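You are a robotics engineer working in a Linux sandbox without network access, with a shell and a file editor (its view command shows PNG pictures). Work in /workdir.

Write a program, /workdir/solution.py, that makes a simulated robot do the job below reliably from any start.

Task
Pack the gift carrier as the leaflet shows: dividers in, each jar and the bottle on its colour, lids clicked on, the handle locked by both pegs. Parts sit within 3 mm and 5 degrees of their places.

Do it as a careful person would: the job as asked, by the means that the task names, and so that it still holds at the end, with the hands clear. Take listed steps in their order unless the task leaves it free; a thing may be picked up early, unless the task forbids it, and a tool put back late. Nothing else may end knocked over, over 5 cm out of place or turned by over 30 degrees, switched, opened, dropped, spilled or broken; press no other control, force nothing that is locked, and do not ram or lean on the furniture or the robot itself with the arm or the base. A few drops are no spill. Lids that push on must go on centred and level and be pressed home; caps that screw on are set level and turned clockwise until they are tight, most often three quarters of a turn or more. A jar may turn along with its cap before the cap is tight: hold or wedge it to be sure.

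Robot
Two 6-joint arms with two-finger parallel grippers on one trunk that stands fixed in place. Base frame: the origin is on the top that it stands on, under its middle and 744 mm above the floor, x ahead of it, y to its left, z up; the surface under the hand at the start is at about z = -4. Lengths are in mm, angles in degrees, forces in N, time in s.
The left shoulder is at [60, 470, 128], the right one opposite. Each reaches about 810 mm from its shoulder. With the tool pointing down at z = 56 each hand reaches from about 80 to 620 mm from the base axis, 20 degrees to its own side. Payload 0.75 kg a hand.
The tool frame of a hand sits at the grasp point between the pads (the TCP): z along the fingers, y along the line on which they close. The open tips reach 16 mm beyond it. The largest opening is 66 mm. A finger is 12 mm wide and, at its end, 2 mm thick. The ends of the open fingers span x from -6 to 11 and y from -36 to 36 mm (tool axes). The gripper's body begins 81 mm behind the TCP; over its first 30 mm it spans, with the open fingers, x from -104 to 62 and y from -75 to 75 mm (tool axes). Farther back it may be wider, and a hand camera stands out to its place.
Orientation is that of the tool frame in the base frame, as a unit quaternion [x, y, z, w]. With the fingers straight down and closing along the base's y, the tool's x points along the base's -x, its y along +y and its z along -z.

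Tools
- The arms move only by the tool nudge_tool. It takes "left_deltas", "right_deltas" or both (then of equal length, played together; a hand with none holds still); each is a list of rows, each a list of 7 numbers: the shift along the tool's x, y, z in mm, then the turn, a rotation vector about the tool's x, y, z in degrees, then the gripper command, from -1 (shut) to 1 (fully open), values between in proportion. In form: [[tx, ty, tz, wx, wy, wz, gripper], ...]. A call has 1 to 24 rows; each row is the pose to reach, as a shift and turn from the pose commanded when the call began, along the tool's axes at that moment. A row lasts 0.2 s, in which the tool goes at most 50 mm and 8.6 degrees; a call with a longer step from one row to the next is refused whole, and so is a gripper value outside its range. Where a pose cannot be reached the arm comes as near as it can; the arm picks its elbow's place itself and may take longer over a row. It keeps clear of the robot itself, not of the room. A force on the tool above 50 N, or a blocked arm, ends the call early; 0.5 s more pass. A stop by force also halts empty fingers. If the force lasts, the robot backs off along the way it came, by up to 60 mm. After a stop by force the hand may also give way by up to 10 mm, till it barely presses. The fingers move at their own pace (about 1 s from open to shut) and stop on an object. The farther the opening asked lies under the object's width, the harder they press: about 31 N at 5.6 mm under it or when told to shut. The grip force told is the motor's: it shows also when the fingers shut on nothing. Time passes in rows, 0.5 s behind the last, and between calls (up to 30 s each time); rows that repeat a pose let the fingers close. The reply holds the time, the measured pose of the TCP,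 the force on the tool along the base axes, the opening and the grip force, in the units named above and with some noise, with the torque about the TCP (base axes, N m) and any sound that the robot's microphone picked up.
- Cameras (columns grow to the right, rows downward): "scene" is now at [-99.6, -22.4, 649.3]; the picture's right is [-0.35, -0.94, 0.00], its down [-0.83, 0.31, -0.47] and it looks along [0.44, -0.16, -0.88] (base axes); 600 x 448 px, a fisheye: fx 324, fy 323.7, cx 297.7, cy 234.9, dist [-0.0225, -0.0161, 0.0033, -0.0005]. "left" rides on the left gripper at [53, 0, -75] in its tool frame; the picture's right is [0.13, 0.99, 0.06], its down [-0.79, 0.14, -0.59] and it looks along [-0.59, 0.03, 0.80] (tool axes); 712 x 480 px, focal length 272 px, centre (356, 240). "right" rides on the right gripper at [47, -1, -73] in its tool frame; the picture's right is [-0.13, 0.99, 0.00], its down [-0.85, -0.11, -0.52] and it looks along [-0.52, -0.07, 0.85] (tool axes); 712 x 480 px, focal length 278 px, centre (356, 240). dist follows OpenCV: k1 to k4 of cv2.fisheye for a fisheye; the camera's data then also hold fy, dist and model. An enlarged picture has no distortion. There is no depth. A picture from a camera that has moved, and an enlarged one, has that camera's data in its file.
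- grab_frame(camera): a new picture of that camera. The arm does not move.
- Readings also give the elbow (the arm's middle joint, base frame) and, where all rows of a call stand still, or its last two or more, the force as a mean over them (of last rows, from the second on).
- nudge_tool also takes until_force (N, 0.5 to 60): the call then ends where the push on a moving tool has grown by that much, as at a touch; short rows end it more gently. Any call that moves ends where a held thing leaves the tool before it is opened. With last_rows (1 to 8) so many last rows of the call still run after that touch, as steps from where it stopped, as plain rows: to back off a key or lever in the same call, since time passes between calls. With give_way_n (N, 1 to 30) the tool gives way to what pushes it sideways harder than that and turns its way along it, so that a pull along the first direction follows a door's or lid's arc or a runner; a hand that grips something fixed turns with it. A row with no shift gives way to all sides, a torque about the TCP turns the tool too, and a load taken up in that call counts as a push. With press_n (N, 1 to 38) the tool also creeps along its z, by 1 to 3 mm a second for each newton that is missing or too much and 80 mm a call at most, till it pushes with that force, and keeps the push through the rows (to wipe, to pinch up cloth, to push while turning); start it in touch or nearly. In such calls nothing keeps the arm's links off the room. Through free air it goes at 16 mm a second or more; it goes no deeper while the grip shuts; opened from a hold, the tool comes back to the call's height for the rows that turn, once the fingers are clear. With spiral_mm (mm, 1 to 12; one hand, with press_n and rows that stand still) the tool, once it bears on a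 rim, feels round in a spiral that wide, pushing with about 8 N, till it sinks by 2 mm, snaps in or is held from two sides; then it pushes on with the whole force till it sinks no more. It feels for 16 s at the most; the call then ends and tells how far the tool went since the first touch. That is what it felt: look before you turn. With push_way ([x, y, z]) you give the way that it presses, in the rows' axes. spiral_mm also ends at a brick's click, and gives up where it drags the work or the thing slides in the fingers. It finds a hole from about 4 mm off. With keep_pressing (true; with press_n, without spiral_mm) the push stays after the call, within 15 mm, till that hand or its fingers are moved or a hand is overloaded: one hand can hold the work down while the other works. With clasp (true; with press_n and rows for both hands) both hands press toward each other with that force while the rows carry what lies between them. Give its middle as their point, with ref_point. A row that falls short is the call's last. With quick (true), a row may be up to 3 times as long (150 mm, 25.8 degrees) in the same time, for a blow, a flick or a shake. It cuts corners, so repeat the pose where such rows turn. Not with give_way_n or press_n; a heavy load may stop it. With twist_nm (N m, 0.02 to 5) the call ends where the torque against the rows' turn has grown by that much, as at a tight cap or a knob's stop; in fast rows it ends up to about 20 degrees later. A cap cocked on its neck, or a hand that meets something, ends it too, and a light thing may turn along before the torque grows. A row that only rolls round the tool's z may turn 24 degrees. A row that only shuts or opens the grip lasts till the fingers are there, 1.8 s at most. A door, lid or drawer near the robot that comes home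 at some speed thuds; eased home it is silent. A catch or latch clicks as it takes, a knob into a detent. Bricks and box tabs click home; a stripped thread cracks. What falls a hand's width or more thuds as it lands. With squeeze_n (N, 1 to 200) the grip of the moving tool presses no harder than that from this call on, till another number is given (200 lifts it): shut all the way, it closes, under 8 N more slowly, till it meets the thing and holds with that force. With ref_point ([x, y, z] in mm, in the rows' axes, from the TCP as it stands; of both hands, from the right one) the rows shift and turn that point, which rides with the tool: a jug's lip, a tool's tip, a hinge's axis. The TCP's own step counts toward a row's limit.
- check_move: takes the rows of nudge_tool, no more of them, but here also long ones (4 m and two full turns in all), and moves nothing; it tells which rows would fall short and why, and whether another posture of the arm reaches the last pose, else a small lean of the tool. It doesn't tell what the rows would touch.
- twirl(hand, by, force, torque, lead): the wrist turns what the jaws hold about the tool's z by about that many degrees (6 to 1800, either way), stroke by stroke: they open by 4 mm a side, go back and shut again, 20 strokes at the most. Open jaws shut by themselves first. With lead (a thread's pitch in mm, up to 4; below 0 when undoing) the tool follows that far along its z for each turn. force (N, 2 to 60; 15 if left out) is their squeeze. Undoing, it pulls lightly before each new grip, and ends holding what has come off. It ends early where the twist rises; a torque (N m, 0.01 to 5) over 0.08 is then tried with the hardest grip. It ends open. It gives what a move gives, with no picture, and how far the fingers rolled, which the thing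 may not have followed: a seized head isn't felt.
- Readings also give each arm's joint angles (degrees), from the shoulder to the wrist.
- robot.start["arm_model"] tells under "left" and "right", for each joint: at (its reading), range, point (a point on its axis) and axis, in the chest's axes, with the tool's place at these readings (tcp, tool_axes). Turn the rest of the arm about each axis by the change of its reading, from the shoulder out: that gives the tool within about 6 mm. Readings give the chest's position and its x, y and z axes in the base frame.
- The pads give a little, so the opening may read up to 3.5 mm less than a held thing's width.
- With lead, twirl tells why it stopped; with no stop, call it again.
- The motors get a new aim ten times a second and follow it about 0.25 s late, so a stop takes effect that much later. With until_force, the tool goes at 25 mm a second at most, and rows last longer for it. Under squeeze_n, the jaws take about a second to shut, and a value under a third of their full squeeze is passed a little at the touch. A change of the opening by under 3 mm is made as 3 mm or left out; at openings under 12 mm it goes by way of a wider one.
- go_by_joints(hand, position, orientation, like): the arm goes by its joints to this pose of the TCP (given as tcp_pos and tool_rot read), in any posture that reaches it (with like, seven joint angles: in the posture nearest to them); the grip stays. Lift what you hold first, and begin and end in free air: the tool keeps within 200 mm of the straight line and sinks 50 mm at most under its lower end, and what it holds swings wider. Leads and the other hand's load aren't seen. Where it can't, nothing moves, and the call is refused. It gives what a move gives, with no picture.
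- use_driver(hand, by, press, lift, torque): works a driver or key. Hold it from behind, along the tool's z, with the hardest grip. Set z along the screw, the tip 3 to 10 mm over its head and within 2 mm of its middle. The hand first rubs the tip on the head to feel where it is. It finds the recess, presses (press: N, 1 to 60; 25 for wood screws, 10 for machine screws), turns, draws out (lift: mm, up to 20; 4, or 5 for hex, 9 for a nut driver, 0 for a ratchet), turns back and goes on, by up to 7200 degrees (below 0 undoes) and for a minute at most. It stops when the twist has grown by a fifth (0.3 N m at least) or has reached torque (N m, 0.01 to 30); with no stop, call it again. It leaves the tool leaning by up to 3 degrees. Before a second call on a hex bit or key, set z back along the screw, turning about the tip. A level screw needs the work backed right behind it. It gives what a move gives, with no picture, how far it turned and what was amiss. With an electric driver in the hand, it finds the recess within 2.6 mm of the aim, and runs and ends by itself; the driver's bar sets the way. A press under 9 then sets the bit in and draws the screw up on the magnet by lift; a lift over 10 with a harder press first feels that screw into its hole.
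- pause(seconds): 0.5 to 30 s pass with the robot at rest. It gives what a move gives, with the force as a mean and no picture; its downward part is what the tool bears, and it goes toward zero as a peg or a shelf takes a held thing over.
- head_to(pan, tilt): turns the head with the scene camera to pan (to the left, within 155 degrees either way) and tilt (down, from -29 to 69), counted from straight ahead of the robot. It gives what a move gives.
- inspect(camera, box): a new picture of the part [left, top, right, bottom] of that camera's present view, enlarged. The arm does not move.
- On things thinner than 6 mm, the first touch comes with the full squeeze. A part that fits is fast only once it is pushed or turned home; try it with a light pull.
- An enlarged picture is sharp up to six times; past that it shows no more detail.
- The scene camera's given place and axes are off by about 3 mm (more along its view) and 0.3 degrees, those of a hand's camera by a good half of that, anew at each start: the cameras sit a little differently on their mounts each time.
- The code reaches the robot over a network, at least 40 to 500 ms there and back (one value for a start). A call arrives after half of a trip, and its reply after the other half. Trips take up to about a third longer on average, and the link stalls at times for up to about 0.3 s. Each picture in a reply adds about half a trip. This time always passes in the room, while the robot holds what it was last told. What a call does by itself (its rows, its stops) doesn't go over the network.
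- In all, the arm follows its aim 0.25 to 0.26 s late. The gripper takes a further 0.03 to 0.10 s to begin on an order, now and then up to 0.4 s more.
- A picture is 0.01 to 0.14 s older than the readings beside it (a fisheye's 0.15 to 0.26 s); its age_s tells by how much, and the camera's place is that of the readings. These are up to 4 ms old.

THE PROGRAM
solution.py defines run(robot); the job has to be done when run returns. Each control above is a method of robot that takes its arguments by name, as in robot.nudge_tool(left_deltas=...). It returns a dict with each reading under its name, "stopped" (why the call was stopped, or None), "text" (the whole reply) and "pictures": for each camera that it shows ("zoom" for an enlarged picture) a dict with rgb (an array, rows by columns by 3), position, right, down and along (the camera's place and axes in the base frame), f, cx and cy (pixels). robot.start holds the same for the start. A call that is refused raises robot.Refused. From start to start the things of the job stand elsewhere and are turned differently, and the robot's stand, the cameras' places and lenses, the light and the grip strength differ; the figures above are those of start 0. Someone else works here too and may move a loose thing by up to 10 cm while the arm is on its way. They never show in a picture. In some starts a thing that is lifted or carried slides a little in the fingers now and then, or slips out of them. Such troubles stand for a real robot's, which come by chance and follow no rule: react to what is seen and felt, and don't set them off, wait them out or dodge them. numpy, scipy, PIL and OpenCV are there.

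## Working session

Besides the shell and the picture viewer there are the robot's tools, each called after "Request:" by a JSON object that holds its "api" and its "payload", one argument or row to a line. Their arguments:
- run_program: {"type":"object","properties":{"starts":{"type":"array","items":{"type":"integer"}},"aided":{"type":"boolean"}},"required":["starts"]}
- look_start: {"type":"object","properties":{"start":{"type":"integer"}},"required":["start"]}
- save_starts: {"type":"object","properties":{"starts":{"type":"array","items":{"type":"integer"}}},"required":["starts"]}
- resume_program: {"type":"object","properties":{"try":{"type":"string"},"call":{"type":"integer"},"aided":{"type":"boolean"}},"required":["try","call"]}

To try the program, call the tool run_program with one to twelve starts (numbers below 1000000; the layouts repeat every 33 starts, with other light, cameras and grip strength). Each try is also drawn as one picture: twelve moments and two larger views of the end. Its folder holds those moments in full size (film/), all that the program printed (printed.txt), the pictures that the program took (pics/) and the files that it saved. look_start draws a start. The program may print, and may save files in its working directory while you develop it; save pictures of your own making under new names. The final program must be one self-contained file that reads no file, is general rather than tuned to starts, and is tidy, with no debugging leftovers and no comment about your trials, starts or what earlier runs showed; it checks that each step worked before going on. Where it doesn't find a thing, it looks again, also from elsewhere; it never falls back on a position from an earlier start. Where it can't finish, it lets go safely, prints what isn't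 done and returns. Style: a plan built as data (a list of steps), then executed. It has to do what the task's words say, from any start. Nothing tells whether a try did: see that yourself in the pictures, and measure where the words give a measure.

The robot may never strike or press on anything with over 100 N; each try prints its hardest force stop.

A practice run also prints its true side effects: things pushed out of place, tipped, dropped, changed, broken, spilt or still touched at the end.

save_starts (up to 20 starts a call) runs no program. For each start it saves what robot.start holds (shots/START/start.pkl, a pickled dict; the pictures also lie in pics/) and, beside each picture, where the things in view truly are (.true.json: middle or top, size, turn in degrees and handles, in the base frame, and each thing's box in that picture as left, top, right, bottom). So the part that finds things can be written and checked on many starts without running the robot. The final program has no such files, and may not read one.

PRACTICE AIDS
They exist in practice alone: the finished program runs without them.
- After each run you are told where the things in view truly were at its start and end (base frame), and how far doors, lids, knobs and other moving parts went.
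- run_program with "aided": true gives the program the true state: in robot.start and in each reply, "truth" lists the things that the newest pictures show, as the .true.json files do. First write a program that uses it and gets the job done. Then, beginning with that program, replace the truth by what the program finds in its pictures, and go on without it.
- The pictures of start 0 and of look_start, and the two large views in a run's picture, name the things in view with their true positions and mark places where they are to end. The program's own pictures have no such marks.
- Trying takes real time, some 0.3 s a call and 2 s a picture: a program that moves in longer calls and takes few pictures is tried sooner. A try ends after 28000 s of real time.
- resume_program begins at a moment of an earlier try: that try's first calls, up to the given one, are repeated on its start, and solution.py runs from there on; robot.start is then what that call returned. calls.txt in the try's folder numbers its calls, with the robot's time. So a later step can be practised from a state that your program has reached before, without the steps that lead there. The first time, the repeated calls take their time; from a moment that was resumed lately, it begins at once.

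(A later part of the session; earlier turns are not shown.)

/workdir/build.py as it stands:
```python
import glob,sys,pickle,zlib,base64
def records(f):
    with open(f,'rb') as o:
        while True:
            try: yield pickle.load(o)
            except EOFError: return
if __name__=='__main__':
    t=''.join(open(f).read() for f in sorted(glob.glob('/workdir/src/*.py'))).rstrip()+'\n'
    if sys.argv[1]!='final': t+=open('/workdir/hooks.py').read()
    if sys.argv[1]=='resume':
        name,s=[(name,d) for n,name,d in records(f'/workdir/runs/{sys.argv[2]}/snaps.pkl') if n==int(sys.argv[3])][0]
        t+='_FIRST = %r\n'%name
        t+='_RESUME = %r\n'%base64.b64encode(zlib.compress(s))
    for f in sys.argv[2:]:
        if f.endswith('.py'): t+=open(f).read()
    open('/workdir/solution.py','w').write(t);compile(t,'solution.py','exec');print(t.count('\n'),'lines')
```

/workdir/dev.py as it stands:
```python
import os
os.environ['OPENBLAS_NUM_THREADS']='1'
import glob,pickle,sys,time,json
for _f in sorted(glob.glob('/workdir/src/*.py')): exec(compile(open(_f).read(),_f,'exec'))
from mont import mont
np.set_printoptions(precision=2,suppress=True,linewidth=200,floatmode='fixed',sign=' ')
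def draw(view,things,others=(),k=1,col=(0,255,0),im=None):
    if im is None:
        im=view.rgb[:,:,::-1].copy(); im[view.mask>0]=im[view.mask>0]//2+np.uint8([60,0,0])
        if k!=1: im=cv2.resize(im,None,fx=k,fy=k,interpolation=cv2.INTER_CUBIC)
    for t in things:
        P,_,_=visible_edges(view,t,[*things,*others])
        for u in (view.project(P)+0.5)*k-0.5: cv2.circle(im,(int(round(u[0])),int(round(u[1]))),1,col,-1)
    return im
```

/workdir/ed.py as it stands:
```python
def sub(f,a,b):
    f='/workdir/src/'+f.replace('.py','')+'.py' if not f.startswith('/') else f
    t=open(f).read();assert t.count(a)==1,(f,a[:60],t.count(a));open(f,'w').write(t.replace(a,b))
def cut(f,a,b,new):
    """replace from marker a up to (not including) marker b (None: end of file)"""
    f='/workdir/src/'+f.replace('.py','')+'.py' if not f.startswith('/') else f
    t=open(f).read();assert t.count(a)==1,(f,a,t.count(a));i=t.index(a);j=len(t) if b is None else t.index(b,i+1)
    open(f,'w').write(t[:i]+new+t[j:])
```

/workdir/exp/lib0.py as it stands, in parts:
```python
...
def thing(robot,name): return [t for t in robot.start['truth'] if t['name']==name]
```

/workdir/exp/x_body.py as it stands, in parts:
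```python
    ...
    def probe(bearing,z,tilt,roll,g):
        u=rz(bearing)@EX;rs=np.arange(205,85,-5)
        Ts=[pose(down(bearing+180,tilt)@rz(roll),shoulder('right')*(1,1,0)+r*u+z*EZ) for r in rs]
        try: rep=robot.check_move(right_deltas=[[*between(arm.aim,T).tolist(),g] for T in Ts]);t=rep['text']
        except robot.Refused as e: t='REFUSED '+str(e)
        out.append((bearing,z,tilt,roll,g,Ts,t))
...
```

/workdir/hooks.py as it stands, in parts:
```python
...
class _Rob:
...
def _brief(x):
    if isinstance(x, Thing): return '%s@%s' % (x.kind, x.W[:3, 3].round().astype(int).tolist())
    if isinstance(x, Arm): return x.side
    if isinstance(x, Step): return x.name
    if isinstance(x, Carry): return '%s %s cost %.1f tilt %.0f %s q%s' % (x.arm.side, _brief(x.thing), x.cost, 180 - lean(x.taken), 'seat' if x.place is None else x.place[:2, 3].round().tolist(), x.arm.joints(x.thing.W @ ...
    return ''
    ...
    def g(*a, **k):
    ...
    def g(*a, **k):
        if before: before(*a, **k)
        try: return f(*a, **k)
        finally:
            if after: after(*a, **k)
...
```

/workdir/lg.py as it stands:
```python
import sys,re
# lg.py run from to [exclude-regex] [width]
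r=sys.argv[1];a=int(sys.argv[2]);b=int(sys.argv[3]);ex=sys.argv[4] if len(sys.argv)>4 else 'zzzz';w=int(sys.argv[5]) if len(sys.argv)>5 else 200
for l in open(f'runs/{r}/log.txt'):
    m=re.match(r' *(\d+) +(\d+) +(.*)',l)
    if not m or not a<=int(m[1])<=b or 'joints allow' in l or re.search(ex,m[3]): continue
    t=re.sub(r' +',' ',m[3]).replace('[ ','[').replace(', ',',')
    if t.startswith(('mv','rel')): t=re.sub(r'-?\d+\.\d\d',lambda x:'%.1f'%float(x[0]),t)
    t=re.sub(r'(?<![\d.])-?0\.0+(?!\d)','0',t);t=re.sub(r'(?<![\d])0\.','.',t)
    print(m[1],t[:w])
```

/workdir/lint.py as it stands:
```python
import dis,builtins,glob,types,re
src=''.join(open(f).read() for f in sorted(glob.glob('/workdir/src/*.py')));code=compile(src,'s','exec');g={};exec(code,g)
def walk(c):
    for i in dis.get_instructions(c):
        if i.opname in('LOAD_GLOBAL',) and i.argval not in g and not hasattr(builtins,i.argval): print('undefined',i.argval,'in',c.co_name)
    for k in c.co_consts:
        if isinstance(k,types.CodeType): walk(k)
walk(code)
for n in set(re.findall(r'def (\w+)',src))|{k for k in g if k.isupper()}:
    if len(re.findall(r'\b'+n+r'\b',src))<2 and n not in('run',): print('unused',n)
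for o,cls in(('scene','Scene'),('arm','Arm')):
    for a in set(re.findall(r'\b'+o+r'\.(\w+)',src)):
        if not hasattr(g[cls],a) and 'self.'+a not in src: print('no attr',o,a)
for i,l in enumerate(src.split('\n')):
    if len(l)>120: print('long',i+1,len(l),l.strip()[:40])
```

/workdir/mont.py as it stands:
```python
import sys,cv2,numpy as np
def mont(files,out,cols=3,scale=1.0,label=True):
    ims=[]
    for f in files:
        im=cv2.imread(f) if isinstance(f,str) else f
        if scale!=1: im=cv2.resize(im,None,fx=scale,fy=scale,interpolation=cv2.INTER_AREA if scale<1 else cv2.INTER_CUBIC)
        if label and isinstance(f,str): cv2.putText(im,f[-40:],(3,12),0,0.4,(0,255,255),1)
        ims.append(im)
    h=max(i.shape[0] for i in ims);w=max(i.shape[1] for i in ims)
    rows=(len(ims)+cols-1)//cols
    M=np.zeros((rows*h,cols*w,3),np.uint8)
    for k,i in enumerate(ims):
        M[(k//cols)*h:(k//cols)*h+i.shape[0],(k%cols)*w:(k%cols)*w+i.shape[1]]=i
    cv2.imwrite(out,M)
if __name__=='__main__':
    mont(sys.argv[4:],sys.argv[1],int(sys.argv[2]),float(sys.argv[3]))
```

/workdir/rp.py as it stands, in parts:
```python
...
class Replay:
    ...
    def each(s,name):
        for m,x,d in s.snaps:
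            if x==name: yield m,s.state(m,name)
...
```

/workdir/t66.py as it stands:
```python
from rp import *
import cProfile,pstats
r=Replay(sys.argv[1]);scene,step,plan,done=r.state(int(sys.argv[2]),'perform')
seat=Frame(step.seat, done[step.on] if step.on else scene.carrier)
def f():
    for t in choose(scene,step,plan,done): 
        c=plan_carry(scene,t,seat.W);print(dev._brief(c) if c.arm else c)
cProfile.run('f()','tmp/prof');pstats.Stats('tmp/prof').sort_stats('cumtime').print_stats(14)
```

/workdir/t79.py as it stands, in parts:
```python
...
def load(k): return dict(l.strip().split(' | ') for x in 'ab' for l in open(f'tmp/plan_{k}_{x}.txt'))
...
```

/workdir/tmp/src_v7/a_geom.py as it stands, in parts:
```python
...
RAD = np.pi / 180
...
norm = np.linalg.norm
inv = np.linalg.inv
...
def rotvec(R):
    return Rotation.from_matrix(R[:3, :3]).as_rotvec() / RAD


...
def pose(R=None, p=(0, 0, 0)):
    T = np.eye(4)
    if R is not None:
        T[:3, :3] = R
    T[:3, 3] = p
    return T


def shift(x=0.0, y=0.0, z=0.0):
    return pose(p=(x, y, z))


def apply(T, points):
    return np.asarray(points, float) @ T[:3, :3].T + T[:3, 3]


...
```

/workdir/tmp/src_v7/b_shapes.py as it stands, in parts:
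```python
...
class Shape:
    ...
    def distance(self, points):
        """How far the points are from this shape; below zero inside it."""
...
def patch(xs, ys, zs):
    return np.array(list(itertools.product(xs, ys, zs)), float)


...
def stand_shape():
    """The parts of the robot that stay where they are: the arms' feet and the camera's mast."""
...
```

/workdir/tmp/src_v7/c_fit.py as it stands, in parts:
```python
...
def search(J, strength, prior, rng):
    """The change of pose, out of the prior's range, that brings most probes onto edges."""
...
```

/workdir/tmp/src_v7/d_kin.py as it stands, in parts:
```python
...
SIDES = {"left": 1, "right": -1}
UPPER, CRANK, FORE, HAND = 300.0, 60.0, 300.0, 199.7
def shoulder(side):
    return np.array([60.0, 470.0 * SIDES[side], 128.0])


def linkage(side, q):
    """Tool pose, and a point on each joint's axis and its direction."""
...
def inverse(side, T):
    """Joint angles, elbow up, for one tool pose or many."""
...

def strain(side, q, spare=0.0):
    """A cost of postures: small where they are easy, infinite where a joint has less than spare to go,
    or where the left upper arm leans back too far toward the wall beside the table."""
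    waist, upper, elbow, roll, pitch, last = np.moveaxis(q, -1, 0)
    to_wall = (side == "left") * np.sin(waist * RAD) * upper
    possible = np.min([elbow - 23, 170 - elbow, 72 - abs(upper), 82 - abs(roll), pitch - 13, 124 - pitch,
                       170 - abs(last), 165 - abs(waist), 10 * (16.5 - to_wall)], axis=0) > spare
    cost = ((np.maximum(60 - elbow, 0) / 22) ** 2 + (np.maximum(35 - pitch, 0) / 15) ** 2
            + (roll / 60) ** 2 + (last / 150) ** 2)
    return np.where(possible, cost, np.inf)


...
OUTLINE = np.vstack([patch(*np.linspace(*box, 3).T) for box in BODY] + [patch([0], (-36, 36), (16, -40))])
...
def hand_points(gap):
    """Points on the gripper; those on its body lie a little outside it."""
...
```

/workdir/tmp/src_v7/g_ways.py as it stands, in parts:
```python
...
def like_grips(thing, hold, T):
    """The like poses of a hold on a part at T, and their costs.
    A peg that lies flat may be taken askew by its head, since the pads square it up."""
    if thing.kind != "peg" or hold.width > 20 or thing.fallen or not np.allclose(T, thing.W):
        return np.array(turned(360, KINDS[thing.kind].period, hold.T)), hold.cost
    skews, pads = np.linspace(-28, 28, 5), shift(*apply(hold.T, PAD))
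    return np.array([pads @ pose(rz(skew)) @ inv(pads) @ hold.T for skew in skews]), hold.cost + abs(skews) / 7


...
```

```bash
cd /workdir && python3 build.py final && cat > t86.py <<'EOF'
from dev import *
import re
from scipy.optimize import least_squares
out=pickle.load(open('runs/049_start60/probe.pkl','rb'));D=[]
for side,Ts,t in out:
    m=re.search(r'\(row (\d+): ([^;]*); short by (\S+)',t)
    if not m or 'body' not in m[2] or int(m[1])==1:
        print('skip',side,Ts[0][:3,3].round(),t[:40] if not m else (m[1],m[2]));continue
    T=shift(min(float(m[3]),10))@Ts[int(m[1])-1];q=inverse(side,T);_,p,_=linkage(side,q)
    fore=np.linspace(p[2],p[3],16);hand=apply(T,hand_points(30))
    D.append((side,T,q,fore,hand))
def dist(P,lean=0.0,top=600):
    P=P-np.c_[-lean*P[:,2],0*P[:,2],0*P[:,2]];return np.hypot(P[:,0],P[:,1])
for side,T,q,fore,hand in sorted(D,key=lambda d:d[1][1,3]*SIDES[d[0]])[::2]:
    a,b=dist(fore),dist(hand)
    print(side[0],T[:3,3].round().astype(int),'fore %.0f'%a.min(),fore[a.argmin()].round().astype(int),'hand %.0f'%b.min(),hand[b.argmin()].round().astype(int))
pickle.dump(D,open('tmp/mast.pkl','wb'))
EOF
./py t86.py > tmp/o.txt; grep -c skip tmp/o.txt; grep -v skip tmp/o.txt | head -90
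```

```text
2419 lines
102
r [  28  211  130] fore 6 [   6    0  283] hand 34 [  11   32  298]
l [ -20 -162   10] fore 31 [  30    3  216] hand 37 [ 26 -27 211]
r [  98  148   50] fore 22 [  22    5  236] hand 50 [-22  45 239]
l [  20 -129   10] fore 28 [  28    2  204] hand 11 [ -9  -7 138]
l [  54 -123   10] fore 106 [ 106    9  195] hand 30 [ 25 -16  82]
l [  10 -116   10] fore 111 [ 110   13  201] hand 29 [ 14 -26  84]
r [ 116  112   50] fore 63 [ 63  -8 256] hand 2 [ -1   1 144]
r [  26  106   10] fore 29 [  27    9  222] hand 32 [  11   30  114]
l [ 20 -95  50] fore 52 [  52    2  261] hand 14 [  4 -14 151]
l [ 20 -92 130] fore 4 [ -4  -2 318] hand 5 [  3  -4 228]
l [ 50 -91  10] fore 25 [  24    4  230] hand 17 [ -8 -16 238]
r [ 20  90  10] fore 131 [130 -16 198] hand 24 [ 22   8  79]
r [ 16  89  50] fore 117 [116 -16 234] hand 10 [   2   10  120]
r [  50   87  130] fore 30 [ 30  -3 326] hand 8 [ -6  -4 192]
r [ 130   84  130] fore 39 [  39    0  287] hand 1 [   0    1  158]
l [ 36 -72  10] fore 121 [ 118   25  215] hand 38 [ -4 -38 170]
l [ 24 -69  10] fore 62 [ 62  -4 221] hand 23 [ -3 -23  88]
l [ 59 -66  50] fore 36 [ 34 -10 257] hand 11 [  6  -9 137]
l [ 36 -62 130] fore 54 [  54    4  331] hand 5 [   5    1  194]
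r [ 47  58  10] fore 106 [104 -17 226] hand 32 [ 11  30  93]
r [ 98  55  50] fore 22 [ 22  -2 241] hand 15 [   7   13  115]
l [ 95 -50  10] fore 62 [  62    2  200] hand 19 [  14   12  158]
r [  58   46  130] fore 29 [ 29  -4 320] hand 5 [ -4  -4 233]
r [  54   45  130] fore 32 [ 24 -20 316] hand 3 [  3  -2 200]
r [ 166   44   10] fore 114 [114 -10 220] hand 19 [  19    3  118]
l [ 65 -41 130] fore 21 [ 20  -6 311] hand 5 [ -5   2 213]
r [ 70  37  50] fore 126 [101 -75 212] hand 4 [  1  -4 141]
l [ 17 -31 130] fore 94 [  93   15  320] hand 6 [  2  -5 232]
l [ 94 -29  10] fore 87 [  87    4  226] hand 18 [  16   10  113]
l [ 73 -27  50] fore 82 [ 82  -4 255] hand 28 [ 11 -26 126]
r [  30   24  220] fore 57 [ 57  -1 408] hand 5 [  2  -5 316]
r [  34   23  130] fore 77 [  77    1  322] hand 5 [  4  -3 235]
r [ 110   21   10] fore 44 [  44    1  217] hand 16 [  9 -14  92]
r [  27   18  130] fore 41 [  41    6  330] hand 8 [   6    4  223]
r [ 108   14   10] fore 69 [ 69  -5 205] hand 7 [   6    4  234]
l [130 -13  50] fore 24 [  16   18  211] hand 14 [ 14   1  90]
l [ 48 -12 130] fore 29 [ -1  29 319] hand 4 [   0    4  169]
l [128  -7  50] fore 106 [ 105   12  256] hand 6 [  0  -6 126]
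l [ 26  -4 130] fore 116 [ 116    4  303] hand 6 [  0  -6 251]
r [   0    3  220] fore 122 [  52 -111  376] hand 1 [   1    1  332]
l [70 -1 50] fore 122 [ 120   23  256] hand 17 [  12   12  185]
l [  36    5  130] fore 47 [  47    2  329] hand 4 [   3    3  201]
l [  34    7  130] fore 64 [ 64  -4 317] hand 4 [ -3   3 161]
l [  10   11  220] fore 15 [   9   12  420] hand 2 [ -2   0 234]
l [  20   13  220] fore 24 [  19   15  420] hand 3 [ -1   3 217]
r [ 60 -14 130] fore 24 [ 21 -13 326] hand 6 [  5  -3 225]
r [ 14 -16 130] fore 127 [ 98 -81 299] hand 6 [ -6  -1 314]
r [ 30 -18 130] fore 98 [  98    0  313] hand 4 [   4    0  150]
l [ 99  19  10] fore 73 [  73    8  215] hand 25 [ 17 -18 203]
l [ 70  26  50] fore 174 [ 146   95  221] hand 44 [  39   21  140]
l [  25   27  220] fore 61 [  20   58  417] hand 3 [   2    2  313]
l [ 160   27   50] fore 63 [  62    9  231] hand 20 [ 10 -17 194]
l [-14  34 220] fore 157 [-55 147 379] hand 4 [ -3   3 374]
l [  27   35  220] fore 58 [   3   57  417] hand 5 [  4  -3 291]
l [ 84  36  10] fore 135 [ 131   29  219] hand 28 [ 24 -14  88]
r [ 60 -38  50] fore 54 [ 50 -22 249] hand 5 [ -4  -3 250]
r [ 56 -38  10] fore 158 [150 -50 186] hand 32 [ 27 -18  98]
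l [  20   40  220] fore 41 [  41    4  408] hand 4 [ -4   2 463]
r [ 20 -43 220] fore 99 [-13 -98 409] hand 13 [ 11  -5 352]
l [   9   46  130] fore 113 [ 113   12  296] hand 2 [   0    2  207]
l [  46   50  220] fore 41 [-38  16 398] hand 3 [ -3   2 265]
l [  16   51  220] fore 47 [  23   41  419] hand 0 [   0    0  256]
r [ 50 -54  50] fore 91 [ 44 -80 248] hand 25 [ -5 -25 122]
r [105 -56  10] fore 110 [110  -4 196] hand 32 [  32    1  104]
r [ 30 -56  50] fore 176 [  89 -152  215] hand 16 [  4 -15 190]
l [  20   58  130] fore 90 [  90    6  300] hand 2 [   2    1  170]
r [ 60 -62  10] fore 154 [149 -39 187] hand 48 [ 11 -46 148]
l [ 130   71   10] fore 40 [ 40  -3 172] hand 9 [ -1   9 205]
l [ 130   73   50] fore 91 [  71   58  240] hand 11 [ -3  10 111]
l [ 68  74  10] fore 143 [ 141   21  192] hand 22 [ 18  13  87]
r [ 44 -78  50] fore 66 [ -6 -66 243] hand 5 [ -1  -5 141]
r [ 67 -84  10] fore 78 [ 51 -59 208] hand 25 [  7 -24 100]
l [  34   85  130] fore 4 [ -1   4 309] hand 3 [ -2   2 314]
r [  0 -91 220] fore 118 [-100  -62  390] hand 10 [ -1  -9 307]
r [   0 -101  130] fore 5 [  3  -4 304] hand 3 [  3  -1 238]
r [  40 -111  130] fore 104 [ 29 -99 329] hand 18 [-13 -12 211]
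l [  85  118   50] fore 106 [  59   88  246] hand 0 [   0    0  166]
l [-10 122  50] fore 52 [  31   42  228] hand 12 [  12    2  181]
l [   5  158  130] fore 71 [   8   71  310] hand 4 [ -4   0 183]
```

```bash
cd /workdir && cat > t87.py <<'EOF'
from dev import *
from scipy.optimize import least_squares
D=pickle.load(open('tmp/mast.pkl','rb'))
def dist(P,lean,x0): return np.hypot((P[:,0]+lean*P[:,2]-x0),P[:,1]).min()
def res(p,out=False):
    r=[]
    for side,T,q,fore,hand in D:
        r.append((dist(fore,p[0],p[1])-p[2],dist(hand[:-36],p[0],p[1])-p[3],dist(apply(T,patch([0],[0],np.linspace(-200,-100,6))),p[0],p[1])-p[4]))
    r=np.array(r);return r if out else r.min(1)
s=least_squares(res,[.33,0,100,55,70],loss='soft_l1',f_scale=3);print(s.x)
r=res(s.x,True)
for k in range(3): print(k,(r.argmin(1)==k).sum(),np.percentile(r.min(1)[r.argmin(1)==k],[0,10,50,90,100]).round() if (r.argmin(1)==k).any() else '')
for d,x in zip(D,r):
    if x.min()>8: print(d[0],d[1][:3,3].round(),x.round(),d[2].round())
# what the stand model says at the limit
st=stand_shape();g=np.array([st.distance(d[4]).min() for d in D]);print(np.percentile(g[r.argmin(1)>0],[0,10,50,90,100]))
o=np.array([dist(apply(d[1],OUTLINE),1/3,0) for d in D]);print('outline',np.percentile(o[r.argmin(1)>0],[0,10,50,90,100]))
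EOF
python3 build.py dev; ./py t87.py; python3 build.py final
```

```text
2547 lines
[  0.38  23.10  81.07  28.34  70.00]
0 10 [-22.00 -15.00   1.00   8.00   9.00]
1 148 [-15.00  -7.00  -0.00   9.00  21.00]
2 0 
left [  25.00   27.00  220.00] [ 83.00   9.00  57.00] [-96.00  11.00  78.00   2.00  82.00 -15.00]
left [ 99.00  19.00  10.00] [ 47.00  11.00  34.00] [-88.00  33.00  85.00   8.00  70.00  41.00]
left [70.00 -1.00 50.00] [ 113.00   15.00   63.00] [-82.00  40.00  66.00 -15.00  91.00 140.00]
left [ 70.00  26.00  50.00] [ 146.00   20.00   79.00] [-77.00  17.00 110.00 -40.00  45.00 -93.00]
left [ 55.00  53.00  50.00] [ 93.00   9.00  48.00] [-84.00  25.00  92.00 -14.00  74.00 131.00]
left [ 84.00  36.00  10.00] [ 109.00    9.00   57.00] [-81.00  38.00  79.00 -13.00  84.00 -30.00]
left [ 36.00 -72.00  10.00] [ 96.00  10.00  57.00] [-83.00  53.00  52.00 -28.00  85.00 113.00]
left [ 76.00  17.00  50.00] [ 54.00  13.00  34.00] [-90.00  27.00  86.00   4.00  71.00  39.00]
right [ 47.00  58.00  10.00] [ 85.00   9.00  48.00] [ 84.00  48.00  58.00  19.00  82.00  63.00]
right [ 30.00 -56.00  50.00] [ 130.00   14.00   65.00] [ 85.00   7.00 125.00  48.00  27.00 -77.00]
right [-10.00 -35.00 220.00] [ 89.00  10.00  43.00] [  93.00   19.00   67.00   14.00   98.00 -107.00]
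right [ 54.00 -55.00  50.00] [ 121.00   20.00   64.00] [  81.00   21.00  100.00   24.00   65.00   70.00]
right [   9.00  168.00   50.00] [  8.00  30.00  33.00] [95.00 43.00 63.00  0.00 43.00 -1.00]
right [ 85.00 -33.00  10.00] [ 108.00   18.00   57.00] [  81.00   38.00   79.00   13.00   83.00 -149.00]
right [ 89.00  24.00  10.00] [ 100.00   12.00   55.00] [ 81.00  29.00  95.00  19.00  45.00 -57.00]
right [  28.00  211.00  130.00] [  9.00  79.00  58.00] [ 97.00  52.00  32.00 -15.00  63.00  26.00]
right [90.00 -8.00 10.00] [ 82.00  17.00  47.00] [  84.00   33.00   84.00    5.00   68.00 -142.00]
right [ 60.00 -62.00  10.00] [ 120.00   21.00   59.00] [  78.00   29.00   97.00   26.00   69.00 -129.00]
[-24.81 -16.69 -10.33  -2.01   8.34]
outline [ 14.96  34.36  45.04  53.92  70.35]
2419 lines
```

```bash
cd /workdir && cat > e77.py <<'EOF'
from ed import *
cut('d_kin','def strain(side, q, spare=0.0):','    cost = ((np.maximum(60','''def to_mast(side, waist, upper, elbow):
    """How near the forearm comes to the axis of the scene camera's leaning mast."""
    bearing, first, second = (np.exp(1j * RAD * angle[..., None]) for angle in (waist, upper, upper + elbow))
    along, (x, y, z) = complex(UPPER, CRANK) * first + np.linspace(0, FORE, 9) * second, shoulder(side)
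    return abs(complex(x, y) + along.imag * bearing + (z + along.real) / 3).min(-1)


def strain(side, q, spare=0.0):
    """A cost of postures: small where they are easy, infinite where a joint has less than spare to go, where
    the left upper arm leans back too far toward the wall beside the table, or where the mast is in the way."""
    waist, upper, elbow, roll, pitch, last = np.moveaxis(q, -1, 0)
    to_wall = 10 * (16.5 - (side == "left") * np.sin(waist * RAD) * upper)
    possible = np.min([elbow - 23, 170 - elbow, 72 - abs(upper), 82 - abs(roll), pitch - 13, 124 - pitch,
                       170 - abs(last), 165 - abs(waist), to_wall, to_mast(side, waist, upper, elbow) - 108], 0) > spare
''')
EOF
python3 e77.py && python3 build.py dev && cat > t88.py <<'EOF'
from rp import *
D=pickle.load(open('tmp/mast.pkl','rb'));st=stand_shape()
v=np.array([(to_mast(d[0],*d[2][:3]),st.distance(d[4]).min()) for d in D])
print('hand clear of the stand model:',np.sort(v[v[:,1]>3,0]).round());print('least',np.sort(v[:,0])[:20].round())
import glob
for run in sorted(glob.glob('runs/04[128]_*')):
    r=Replay(run[5:]);m=[]
    for n,(name,k,rep) in r.R.items():
        for side in SIDES:
            if side+'_tool_rot' in rep:
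                q=inverse(side,pose(Rotation.from_quat(rep[side+'_tool_rot']).as_matrix(),rep[side+'_tcp_pos']));m.append((round(float(to_mast(side,*q[:3]))),n,side))
    print(run[5:],min(m),end=' | ')
EOF
./py t88.py; python3 build.py final
```

```text
2554 lines
hand clear of the stand model: [  91.00  101.00  101.00  102.00  103.00  204.00  206.00  215.00  240.00]
least [  64.00   69.00   75.00   78.00   83.00   88.00   91.00   93.00   96.00   97.00   98.00   99.00  100.00  100.00  100.00  100.00  100.00  101.00  101.00  101.00]
041_start66 (130, 570, 'left') | 041_start67 (188, 35, 'right') | 041_start68 (185, 584, 'right') | 041_start69 (174, 381, 'right') | 041_start70 (178, 14, 'left') | 041_start71 (169, 36, 'right') | 041_start72 (127, 586, 'right') | 041_start73 (168, 14, 'left') | 041_start74 (139, 558, 'right') | 041_start75 (182, 37, 'right') | 042_start76 (157, 37, 'right') | 042_start77 (171, 37, 'right') | 042_start78 (142, 641, 'left') | 042_start79 (167, 16, 'left') | 042_start80 (182, 14, 'left') | 042_start81 (166, 568, 'right') | 042_start82 (133, 488, 'left') | 042_start83 (153, 16, 'left') | 042_start84 (160, 14, 'left') | 042_start85 (204, 653, 'left') | 048_start53 (156, 37, 'right') | 048_start54 (177, 11, 'left') | 048_start55 (189, 447, 'left') | 048_start57 (232, 35, 'right') | 048_start59 (170, 37, 'right') | 048_start60 (98, 614, 'left') | 048_start61 (162, 463, 'right') | 048_start62 (172, 14, 'left') | 048_start89 (115, 599, 'right') | 048_start91 (161, 337, 'right') | 2426 lines
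```

```bash
cd /workdir && for r in 048_start91:shifted 048_start57:"did not shut" 048_start55:"did not shut"; do run=${r%%:*}; n=$(grep -m1 "${r#*:}" runs/$run/log.txt | awk '{print $1}'); echo == $run $n; python3 lg.py $run $((n-12)) $((n+8)) 'search_table|>recover|>perform' 200 | tail -28; done
```

```text
== 048_start91 627
615 mv 25 [291.4 156.9 38.6] miss [1.2 .2 -.3] [-.1 .1 .2] gap 26.9
615 >locate left peg@[299,149,-8]
616 fit [616] peg .84/86 | peg[-.1 .2 .5 0 0 -1.1] tool[0 0 .5 .1 -.1 0]
616 fit [616] peg .84/86 | peg[-.1 -.1 .1 0 0 0] tool[0 0 .1 .1 -.1 0]
617 mv 2 [291.5 157.2 29.2] miss [-.2 -.8 .5] [-.1 .1 0] gap 26.9
618 mv 3 [291.5 157.2 13.1] miss [-.8 -.6 .4] [-.1 .1 -.4] gap 26.9
619 mv 1 [291.5 157.2 13.1] miss [-1.0 0 -.7] [0 .2 -.2] gap 26.9
620 mv 1 [291.5 157.2 13.1] miss [0 -.5 .2] [.1 -.1 .1] gap 26.9
621 fingers 0 13.9
622 mv 5 [291.8 156.2 44.3] miss [.2 -1.1 .3] [0 -.2 -.2] gap 13.9
622 >pin_in left
624 mv 44 [156.3 229.4 34.0] miss [0 -.2 .6] [0 -.2 0] gap 13.9
624 >watch left
625 fit [625] carrier .85/258 | carrier[-.1 .2 0 0 0 0]
627 fit [627] carrier .82/258 | frame[-.5 .1 0 0 0 .1]
627 fit [625,626,627] peg .68/87 | pads[-.8 -.1 -1.2 .2 -14.9 -.7]
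627 fit [625,626,627] peg .80/92 | pads[-.5 -.2 -.8 .2 -18.8 -.1]
627 fit [625,626,627] peg .82/92 carrier .84/529 | pads[0 .1 0 .1 -.5 -.3] carrier[0 0 0 0 0 0] tool[.3 -.3 .3 0 0 0]
627 rel [-29.1 -.3 4.9 -.3 -19.4 .2] pads [-.5 -.1 -.9 .3 -19.3 -.4] fix [.3 -.3 .3 0 0 0]
627 SETBACK the peg has shifted too far in the fingers
629 mv 19 [310.0 325.0 320.0] miss [-1.1 -1.8 -.5] [0 .1 -.3] gap 13.9
== 048_start57 581
569 fit [569] carrier .84/257 | frame[-.3 -.4 .6 -.1 .1 -.1]
570 >measure peg@[228,-69,17] right
570 fit [568,569,570] peg .82/112 | peg[1.4 .5 -.8 .1 -2.6 -.4]
570 fit [568,569,570] peg .83/112 carrier .85/562 | peg[0 0 .2 .1 -.5 -.1] carrier[0 0 0 0 0 0] tool[.1 .1 -.1 0 0 0]
570 MEASURED peg .7 3.1 [-.48 .50 -.63] [.19 -3.09 -.55] seat [-122,0]
571 mv 5 [221.9 -106.6 64.9] miss [-.4 -.2 -1.3] [-.2 .1 0] gap 40.0
572 fit [572] carrier .85/253 | carrier[0 0 0 0 0 0]
573 fit [573] carrier .82/257 | frame[-.3 -.3 .6 -.1 .1 -.1]
574 >measure peg@[228,-67,16] right
574 fit [572,573,574] peg .84/111 | peg[.5 -.2 .1 0 -3.3 .2]
574 fit [572,573,574] peg .85/109 carrier .85/562 | peg[.4 .2 .4 .1 -1.1 .2] carrier[0 0 0 0 0 0] tool[-.2 0 -.1 0 0 0]
574 MEASURED peg .5 7.4 [-.28 .47 -.13] [.20 -7.43 -.20] seat [-122,0]
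574 >take left peg@[220,538,-5] cost 13.7 tilt 33 seat q[-2,5,139,19,67,19]
575 fingers 28.7 28.5
576 mv 21 [310.0 -370.0 320.0] miss [-1.9 1.8 -.8] [0 -.2 0] gap 40.0
577 mv 24 [233.3 523.5 42.8] miss [.8 .3 .8] [0 -.1 .3] gap 28.5
577 >locate left peg@[220,538,-5]
578 fit [578] peg .80/71 | peg[.3 -.8 1.6 0 0 2.1] tool[-.1 0 1.3 -.1 0 0]
578 fit [578] peg .81/71 | peg[.2 .1 .7 0 0 -.4] tool[0 0 .5 -.1 .1 0]
579 mv 2 [234.0 524.6 35.1] miss [-1.1 -.2 .7] [.2 .3 -.1] gap 28.5
580 mv 4 [234.0 524.6 14.7] miss [.3 0 .2] [-.1 -.1 -.2] gap 28.5
581 fingers 0 22.2
581 SETBACK the fingers did not shut on the peg
582 fingers 29.2 29.2
583 mv 7 [234.1 525.0 34.4] miss [-.3 .1 -.9] [0 .3 -.1] gap 29.2
584 mv 23 [310.0 325.0 320.0] miss [.2 1.0 -1.4] [.3 -.2 .8] gap 29.2
== 048_start55 354
342 mv 4 [326.9 37.6 77.7] miss [.4 -.3 1.1] [-.1 0 0] gap 44.1
343 mv 4 [326.9 37.6 68.0] miss [.4 -.3 1.6] [-.1 0 -.1] gap 44.1
343 >let_go right carrier@[296,42,-4]
344 fingers 52.5 52.0
345 mv 11 [327.4 37.3 135.6] miss [.1 -.6 1.6] [.1 -.1 -.2] gap 52.0
346 fit [346] carrier .86/333 | carrier[-.2 0 0 0 0 0]
347 fit [347] carrier .82/325 | frame[-.3 -.3 -.2 0 0 .1]
348 >measure bottle@[327,37,7] right
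348 fit [346,347,348] bottle .76/360 | bottle[0 .1 .6 0 0 0]
348 fit [346,347,348] bottle .78/360 carrier .84/791 | bottle[-.1 0 .1 0 0 0] carrier[0 0 0 0 0 0] tool[0 -.4 .3 -.1 .2 -.1]
348 MEASURED bottle 1.0 .1 [-.58 -.29 .71] [-.02 -.07 0] seat [0,-31]
348 >take right lid@[133,-175,-4] cost 5.4 tilt 0 seat q[76,5,128,-2,50,3]
349 mv 21 [133.7 -171.9 43.6] miss [-.4 .7 2.2] [.1 0 .3] gap 58.1
349 >locate right lid@[133,-175,-4]
350 fit [350] lid .81/92 | lid[.1 1.0 .5 0 0 0] tool[0 0 .5 0 -.1 0]
350 fit [350] lid .81/92 | lid[0 0 0 0 0 0] tool[0 0 0 0 -.1 0]
351 fit [350,351] lid .82/159 | lid[0 .5 .5 0 0 0]
352 mv 2 [133.8 -170.9 34.1] miss [.8 -.3 -.5] [.1 -.1 .2] gap 58.1
353 mv 3 [133.8 -170.9 16.2] miss [-.4 .4 .5] [-.1 -.1 .1] gap 58.1
354 fingers 0 0
354 SETBACK the fingers did not shut on the lid
356 mv 7 [133.1 -172.0 34.6] miss [-.6 -1.9 -2.9] [-.4 .1 .1] gap 0
357 mv 22 [310.0 -370.0 320.0] miss [-.3 1.1 -2.8] [-.1 .3 -.1] gap 0
```

```bash
cd /workdir && python3 build.py dev && cat > t89.py <<'EOF'
from rp import *
import glob
for run in sorted(sum((glob.glob('runs/'+p) for p in sys.argv[1:]),[])):
    r=Replay(run[5:])
    for n,(scene,c) in r.each('take'):
        if c.thing.kind=='peg':
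            sk=norm(rotvec(c.taken@inv(c.hold.T)))
            if sk>1:
                gaps=[rep[c.arm.side+'_finger_gap'] for m,(name,k,rep) in sorted(r.R.items()) if n<m<n+12 and c.arm.side+'_deltas' in k and k[c.arm.side+'_deltas'][0][6]==-1]
                print(run[5:],n,'skew %.0f'%sk,dev._brief(c),gaps[:2])
EOF
./py t89.py '04[678]_*'; python3 lg.py 048_start57 585 605 'fit|search_table|>recover|>perform' 200; python3 lg.py 048_start55 358 368 'fit|search_table|>recover|>perform' 300; python3 build.py final
```

```text
2554 lines
046_start23 594 skew 14 right peg@[127, -352, -9] cost 39.9 tilt 40 [150.0, 0.0] q[79, 7, 143, -16, 72, -10] []
046_start23 605 skew 28 right peg@[127, -352, -9] cost 40.8 tilt 40 [150.0, 0.0] q[71, 8, 141, -11, 73, -7] []
046_start23 615 skew 28 right peg@[127, -352, -9] cost 42.0 tilt 33 [150.0, 0.0] q[70, 2, 144, -11, 69, -8] []
046_start23 625 skew 14 right peg@[127, -352, -9] cost 42.9 tilt 33 [150.0, 0.0] q[77, 1, 146, -15, 67, -12] []
046_start23 635 skew 14 right peg@[127, -352, -9] cost 44.0 tilt 40 [150.0, 0.0] q[79, 7, 143, -16, 72, -10] []
046_start23 645 skew 28 right peg@[127, -352, -9] cost 44.8 tilt 40 [150.0, 0.0] q[71, 8, 141, -11, 73, -7] []
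046_start56 636 skew 14 right peg@[126, -352, -10] cost 41.1 tilt 40 [150.0, 0.0] q[79, 7, 143, -16, 72, -10] []
046_start56 647 skew 28 right peg@[126, -352, -10] cost 41.0 tilt 40 [150.0, 0.0] q[72, 8, 141, -11, 73, -6] []
046_start56 657 skew 28 right peg@[126, -352, -10] cost 42.2 tilt 33 [150.0, 0.0] q[70, 3, 144, -11, 68, -8] []
046_start56 667 skew 14 right peg@[126, -352, -10] cost 43.0 tilt 33 [150.0, 0.0] q[77, 1, 146, -15, 67, -12] []
046_start56 677 skew 14 right peg@[126, -352, -10] cost 44.1 tilt 40 [150.0, 0.0] q[79, 7, 143, -16, 72, -10] []
046_start56 687 skew 28 right peg@[126, -352, -10] cost 45.0 tilt 40 [150.0, 0.0] q[72, 8, 141, -11, 73, -6] []
pics 20 21
047_start23 0 skew 14 right peg@[127, -352, -9] cost 27.9 tilt 40 [150.0, 0.0] q[79, 7, 143, -16, 72, -10] [14.6, 14.6]
048_start57 574 skew 28 left peg@[220, 538, -5] cost 13.7 tilt 33 seat q[-2, 5, 139, 19, 67, 19] [22.2]
048_start57 592 skew 14 left peg@[220, 539, -3] cost 12.4 tilt 40 seat q[-9, 8, 139, 25, 70, 20] [15.5, 15.5]
048_start60 609 skew 28 left peg@[62, -181, -1] cost 14.5 tilt 24 seat q[-95, 54, 45, 15, 59, -37] []
048_start60 625 skew 28 left peg@[63, -181, -1] cost 18.0 tilt 24 seat q[-95, 54, 46, 15, 59, -36] []
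048_start60 637 skew 14 left peg@[63, -181, -1] cost 18.8 tilt 28 seat q[-97, 56, 43, 24, 63, -55] []
048_start60 657 skew 28 left peg@[63, -181, -1] cost 22.0 tilt 24 seat q[-95, 54, 46, 15, 59, -36] []
048_start62 530 skew 14 right peg@[440, -70, -8] cost 11.9 tilt 20 seat q[54, 55, 45, -21, 92, 112] [15.0, 15.0]
048_start89 584 skew 14 right peg@[128, -352, -10] cost 27.5 tilt 40 [150.0, 0.0] q[79, 7, 143, -16, 72, -10] [14.6, 14.6]
592 scene carrier@[247,54,-5] leaflet@[474,-14,-5] peg@[220,539,-3] rack@[272,304,-5]
592 >take left peg@[220,539,-3] cost 12.4 tilt 40 seat q[-9,8,139,25,70,20]
593 mv 24 [233.4 522.2 45.1] miss [-.3 .9 -.2] [.1 .2 .1] gap 29.2
593 >locate left peg@[220,539,-3]
595 mv 2 [233.6 522.0 36.9] miss [.1 -.3 -.1] [.2 .1 .1] gap 29.2
596 mv 4 [233.6 522.0 15.6] miss [.6 -.6 -.1] [0 -.1 0] gap 29.2
597 mv 1 [233.6 522.0 15.6] miss [-.3 -.3 -.7] [0 -.1 0] gap 29.2
598 fingers 0 15.5
599 mv 6 [233.3 521.7 45.0] miss [-.3 -1.0 -.9] [-.5 -.2 -.1] gap 15.5
599 >pin_in left
601 mv 27 [274.6 228.8 33.0] miss [1.5 1.4 .3] [.2 -.4 .5] gap 15.5
601 >watch left
604 rel [-30.2 1.6 -4.2 .8 1.9 1.9] pads [.9 -.1 6.6 1.4 -1.6 -.7] fix [.8 .5 .3 .1 -.1 0]
605 mv 2 [274.3 225.1 37.1] miss [-1.8 .1 -1.0] [0 .2 -.2] gap 15.5
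364 scene carrier@[296,42,-4] leaflet@[518,-36,-4] handle@[440,244,-4] lid@[111,-8,-4] lid@[444,62,-4] lid@[465,-21,-4] lid@[317,447,-4] peg@[391,464,-5] peg@[268,-362,-5] rack@[240,316,-4] lid@[148,-76,-4]
364 >take right lid@[148,-76,-4] cost 5.4 tilt 0 seat q[77,20,105,-2,58,5]
366 mv 27 [149.1 -73.1 43.6] miss [-.1 -.2 1.6] [0 .1 .3] gap 58.1
366 >locate right lid@[148,-76,-4]
2426 lines
```

```bash
cd /workdir && cat > e78.py <<'EOF'
from ed import *
sub('g_ways','skews, pads = np.linspace(-28, 28, 5), shift','skews, pads = np.array([0, -14, 14]), shift')
sub('g_ways','hold.cost + abs(skews) / 7','hold.cost + abs(skews) / 5')
EOF
python3 e78.py && python3 build.py dev && ./py lint.py; ./py t66.py 048_start60 609 | head -2; ./py t66.py 048_start89 584 | head -1
```

```text
2554 lines
right peg@[62, -181, -1] cost 17.2 tilt 0 [120.0, 60.0] q[92, 3, 131, 0, 46, -55]
Tue Jan  5 16:11:09 2027    tmp/prof
right peg@[128, -352, -10] cost 28.3 tilt 40 [150.0, 0.0] q[79, 7, 143, -16, 72, -10]
```

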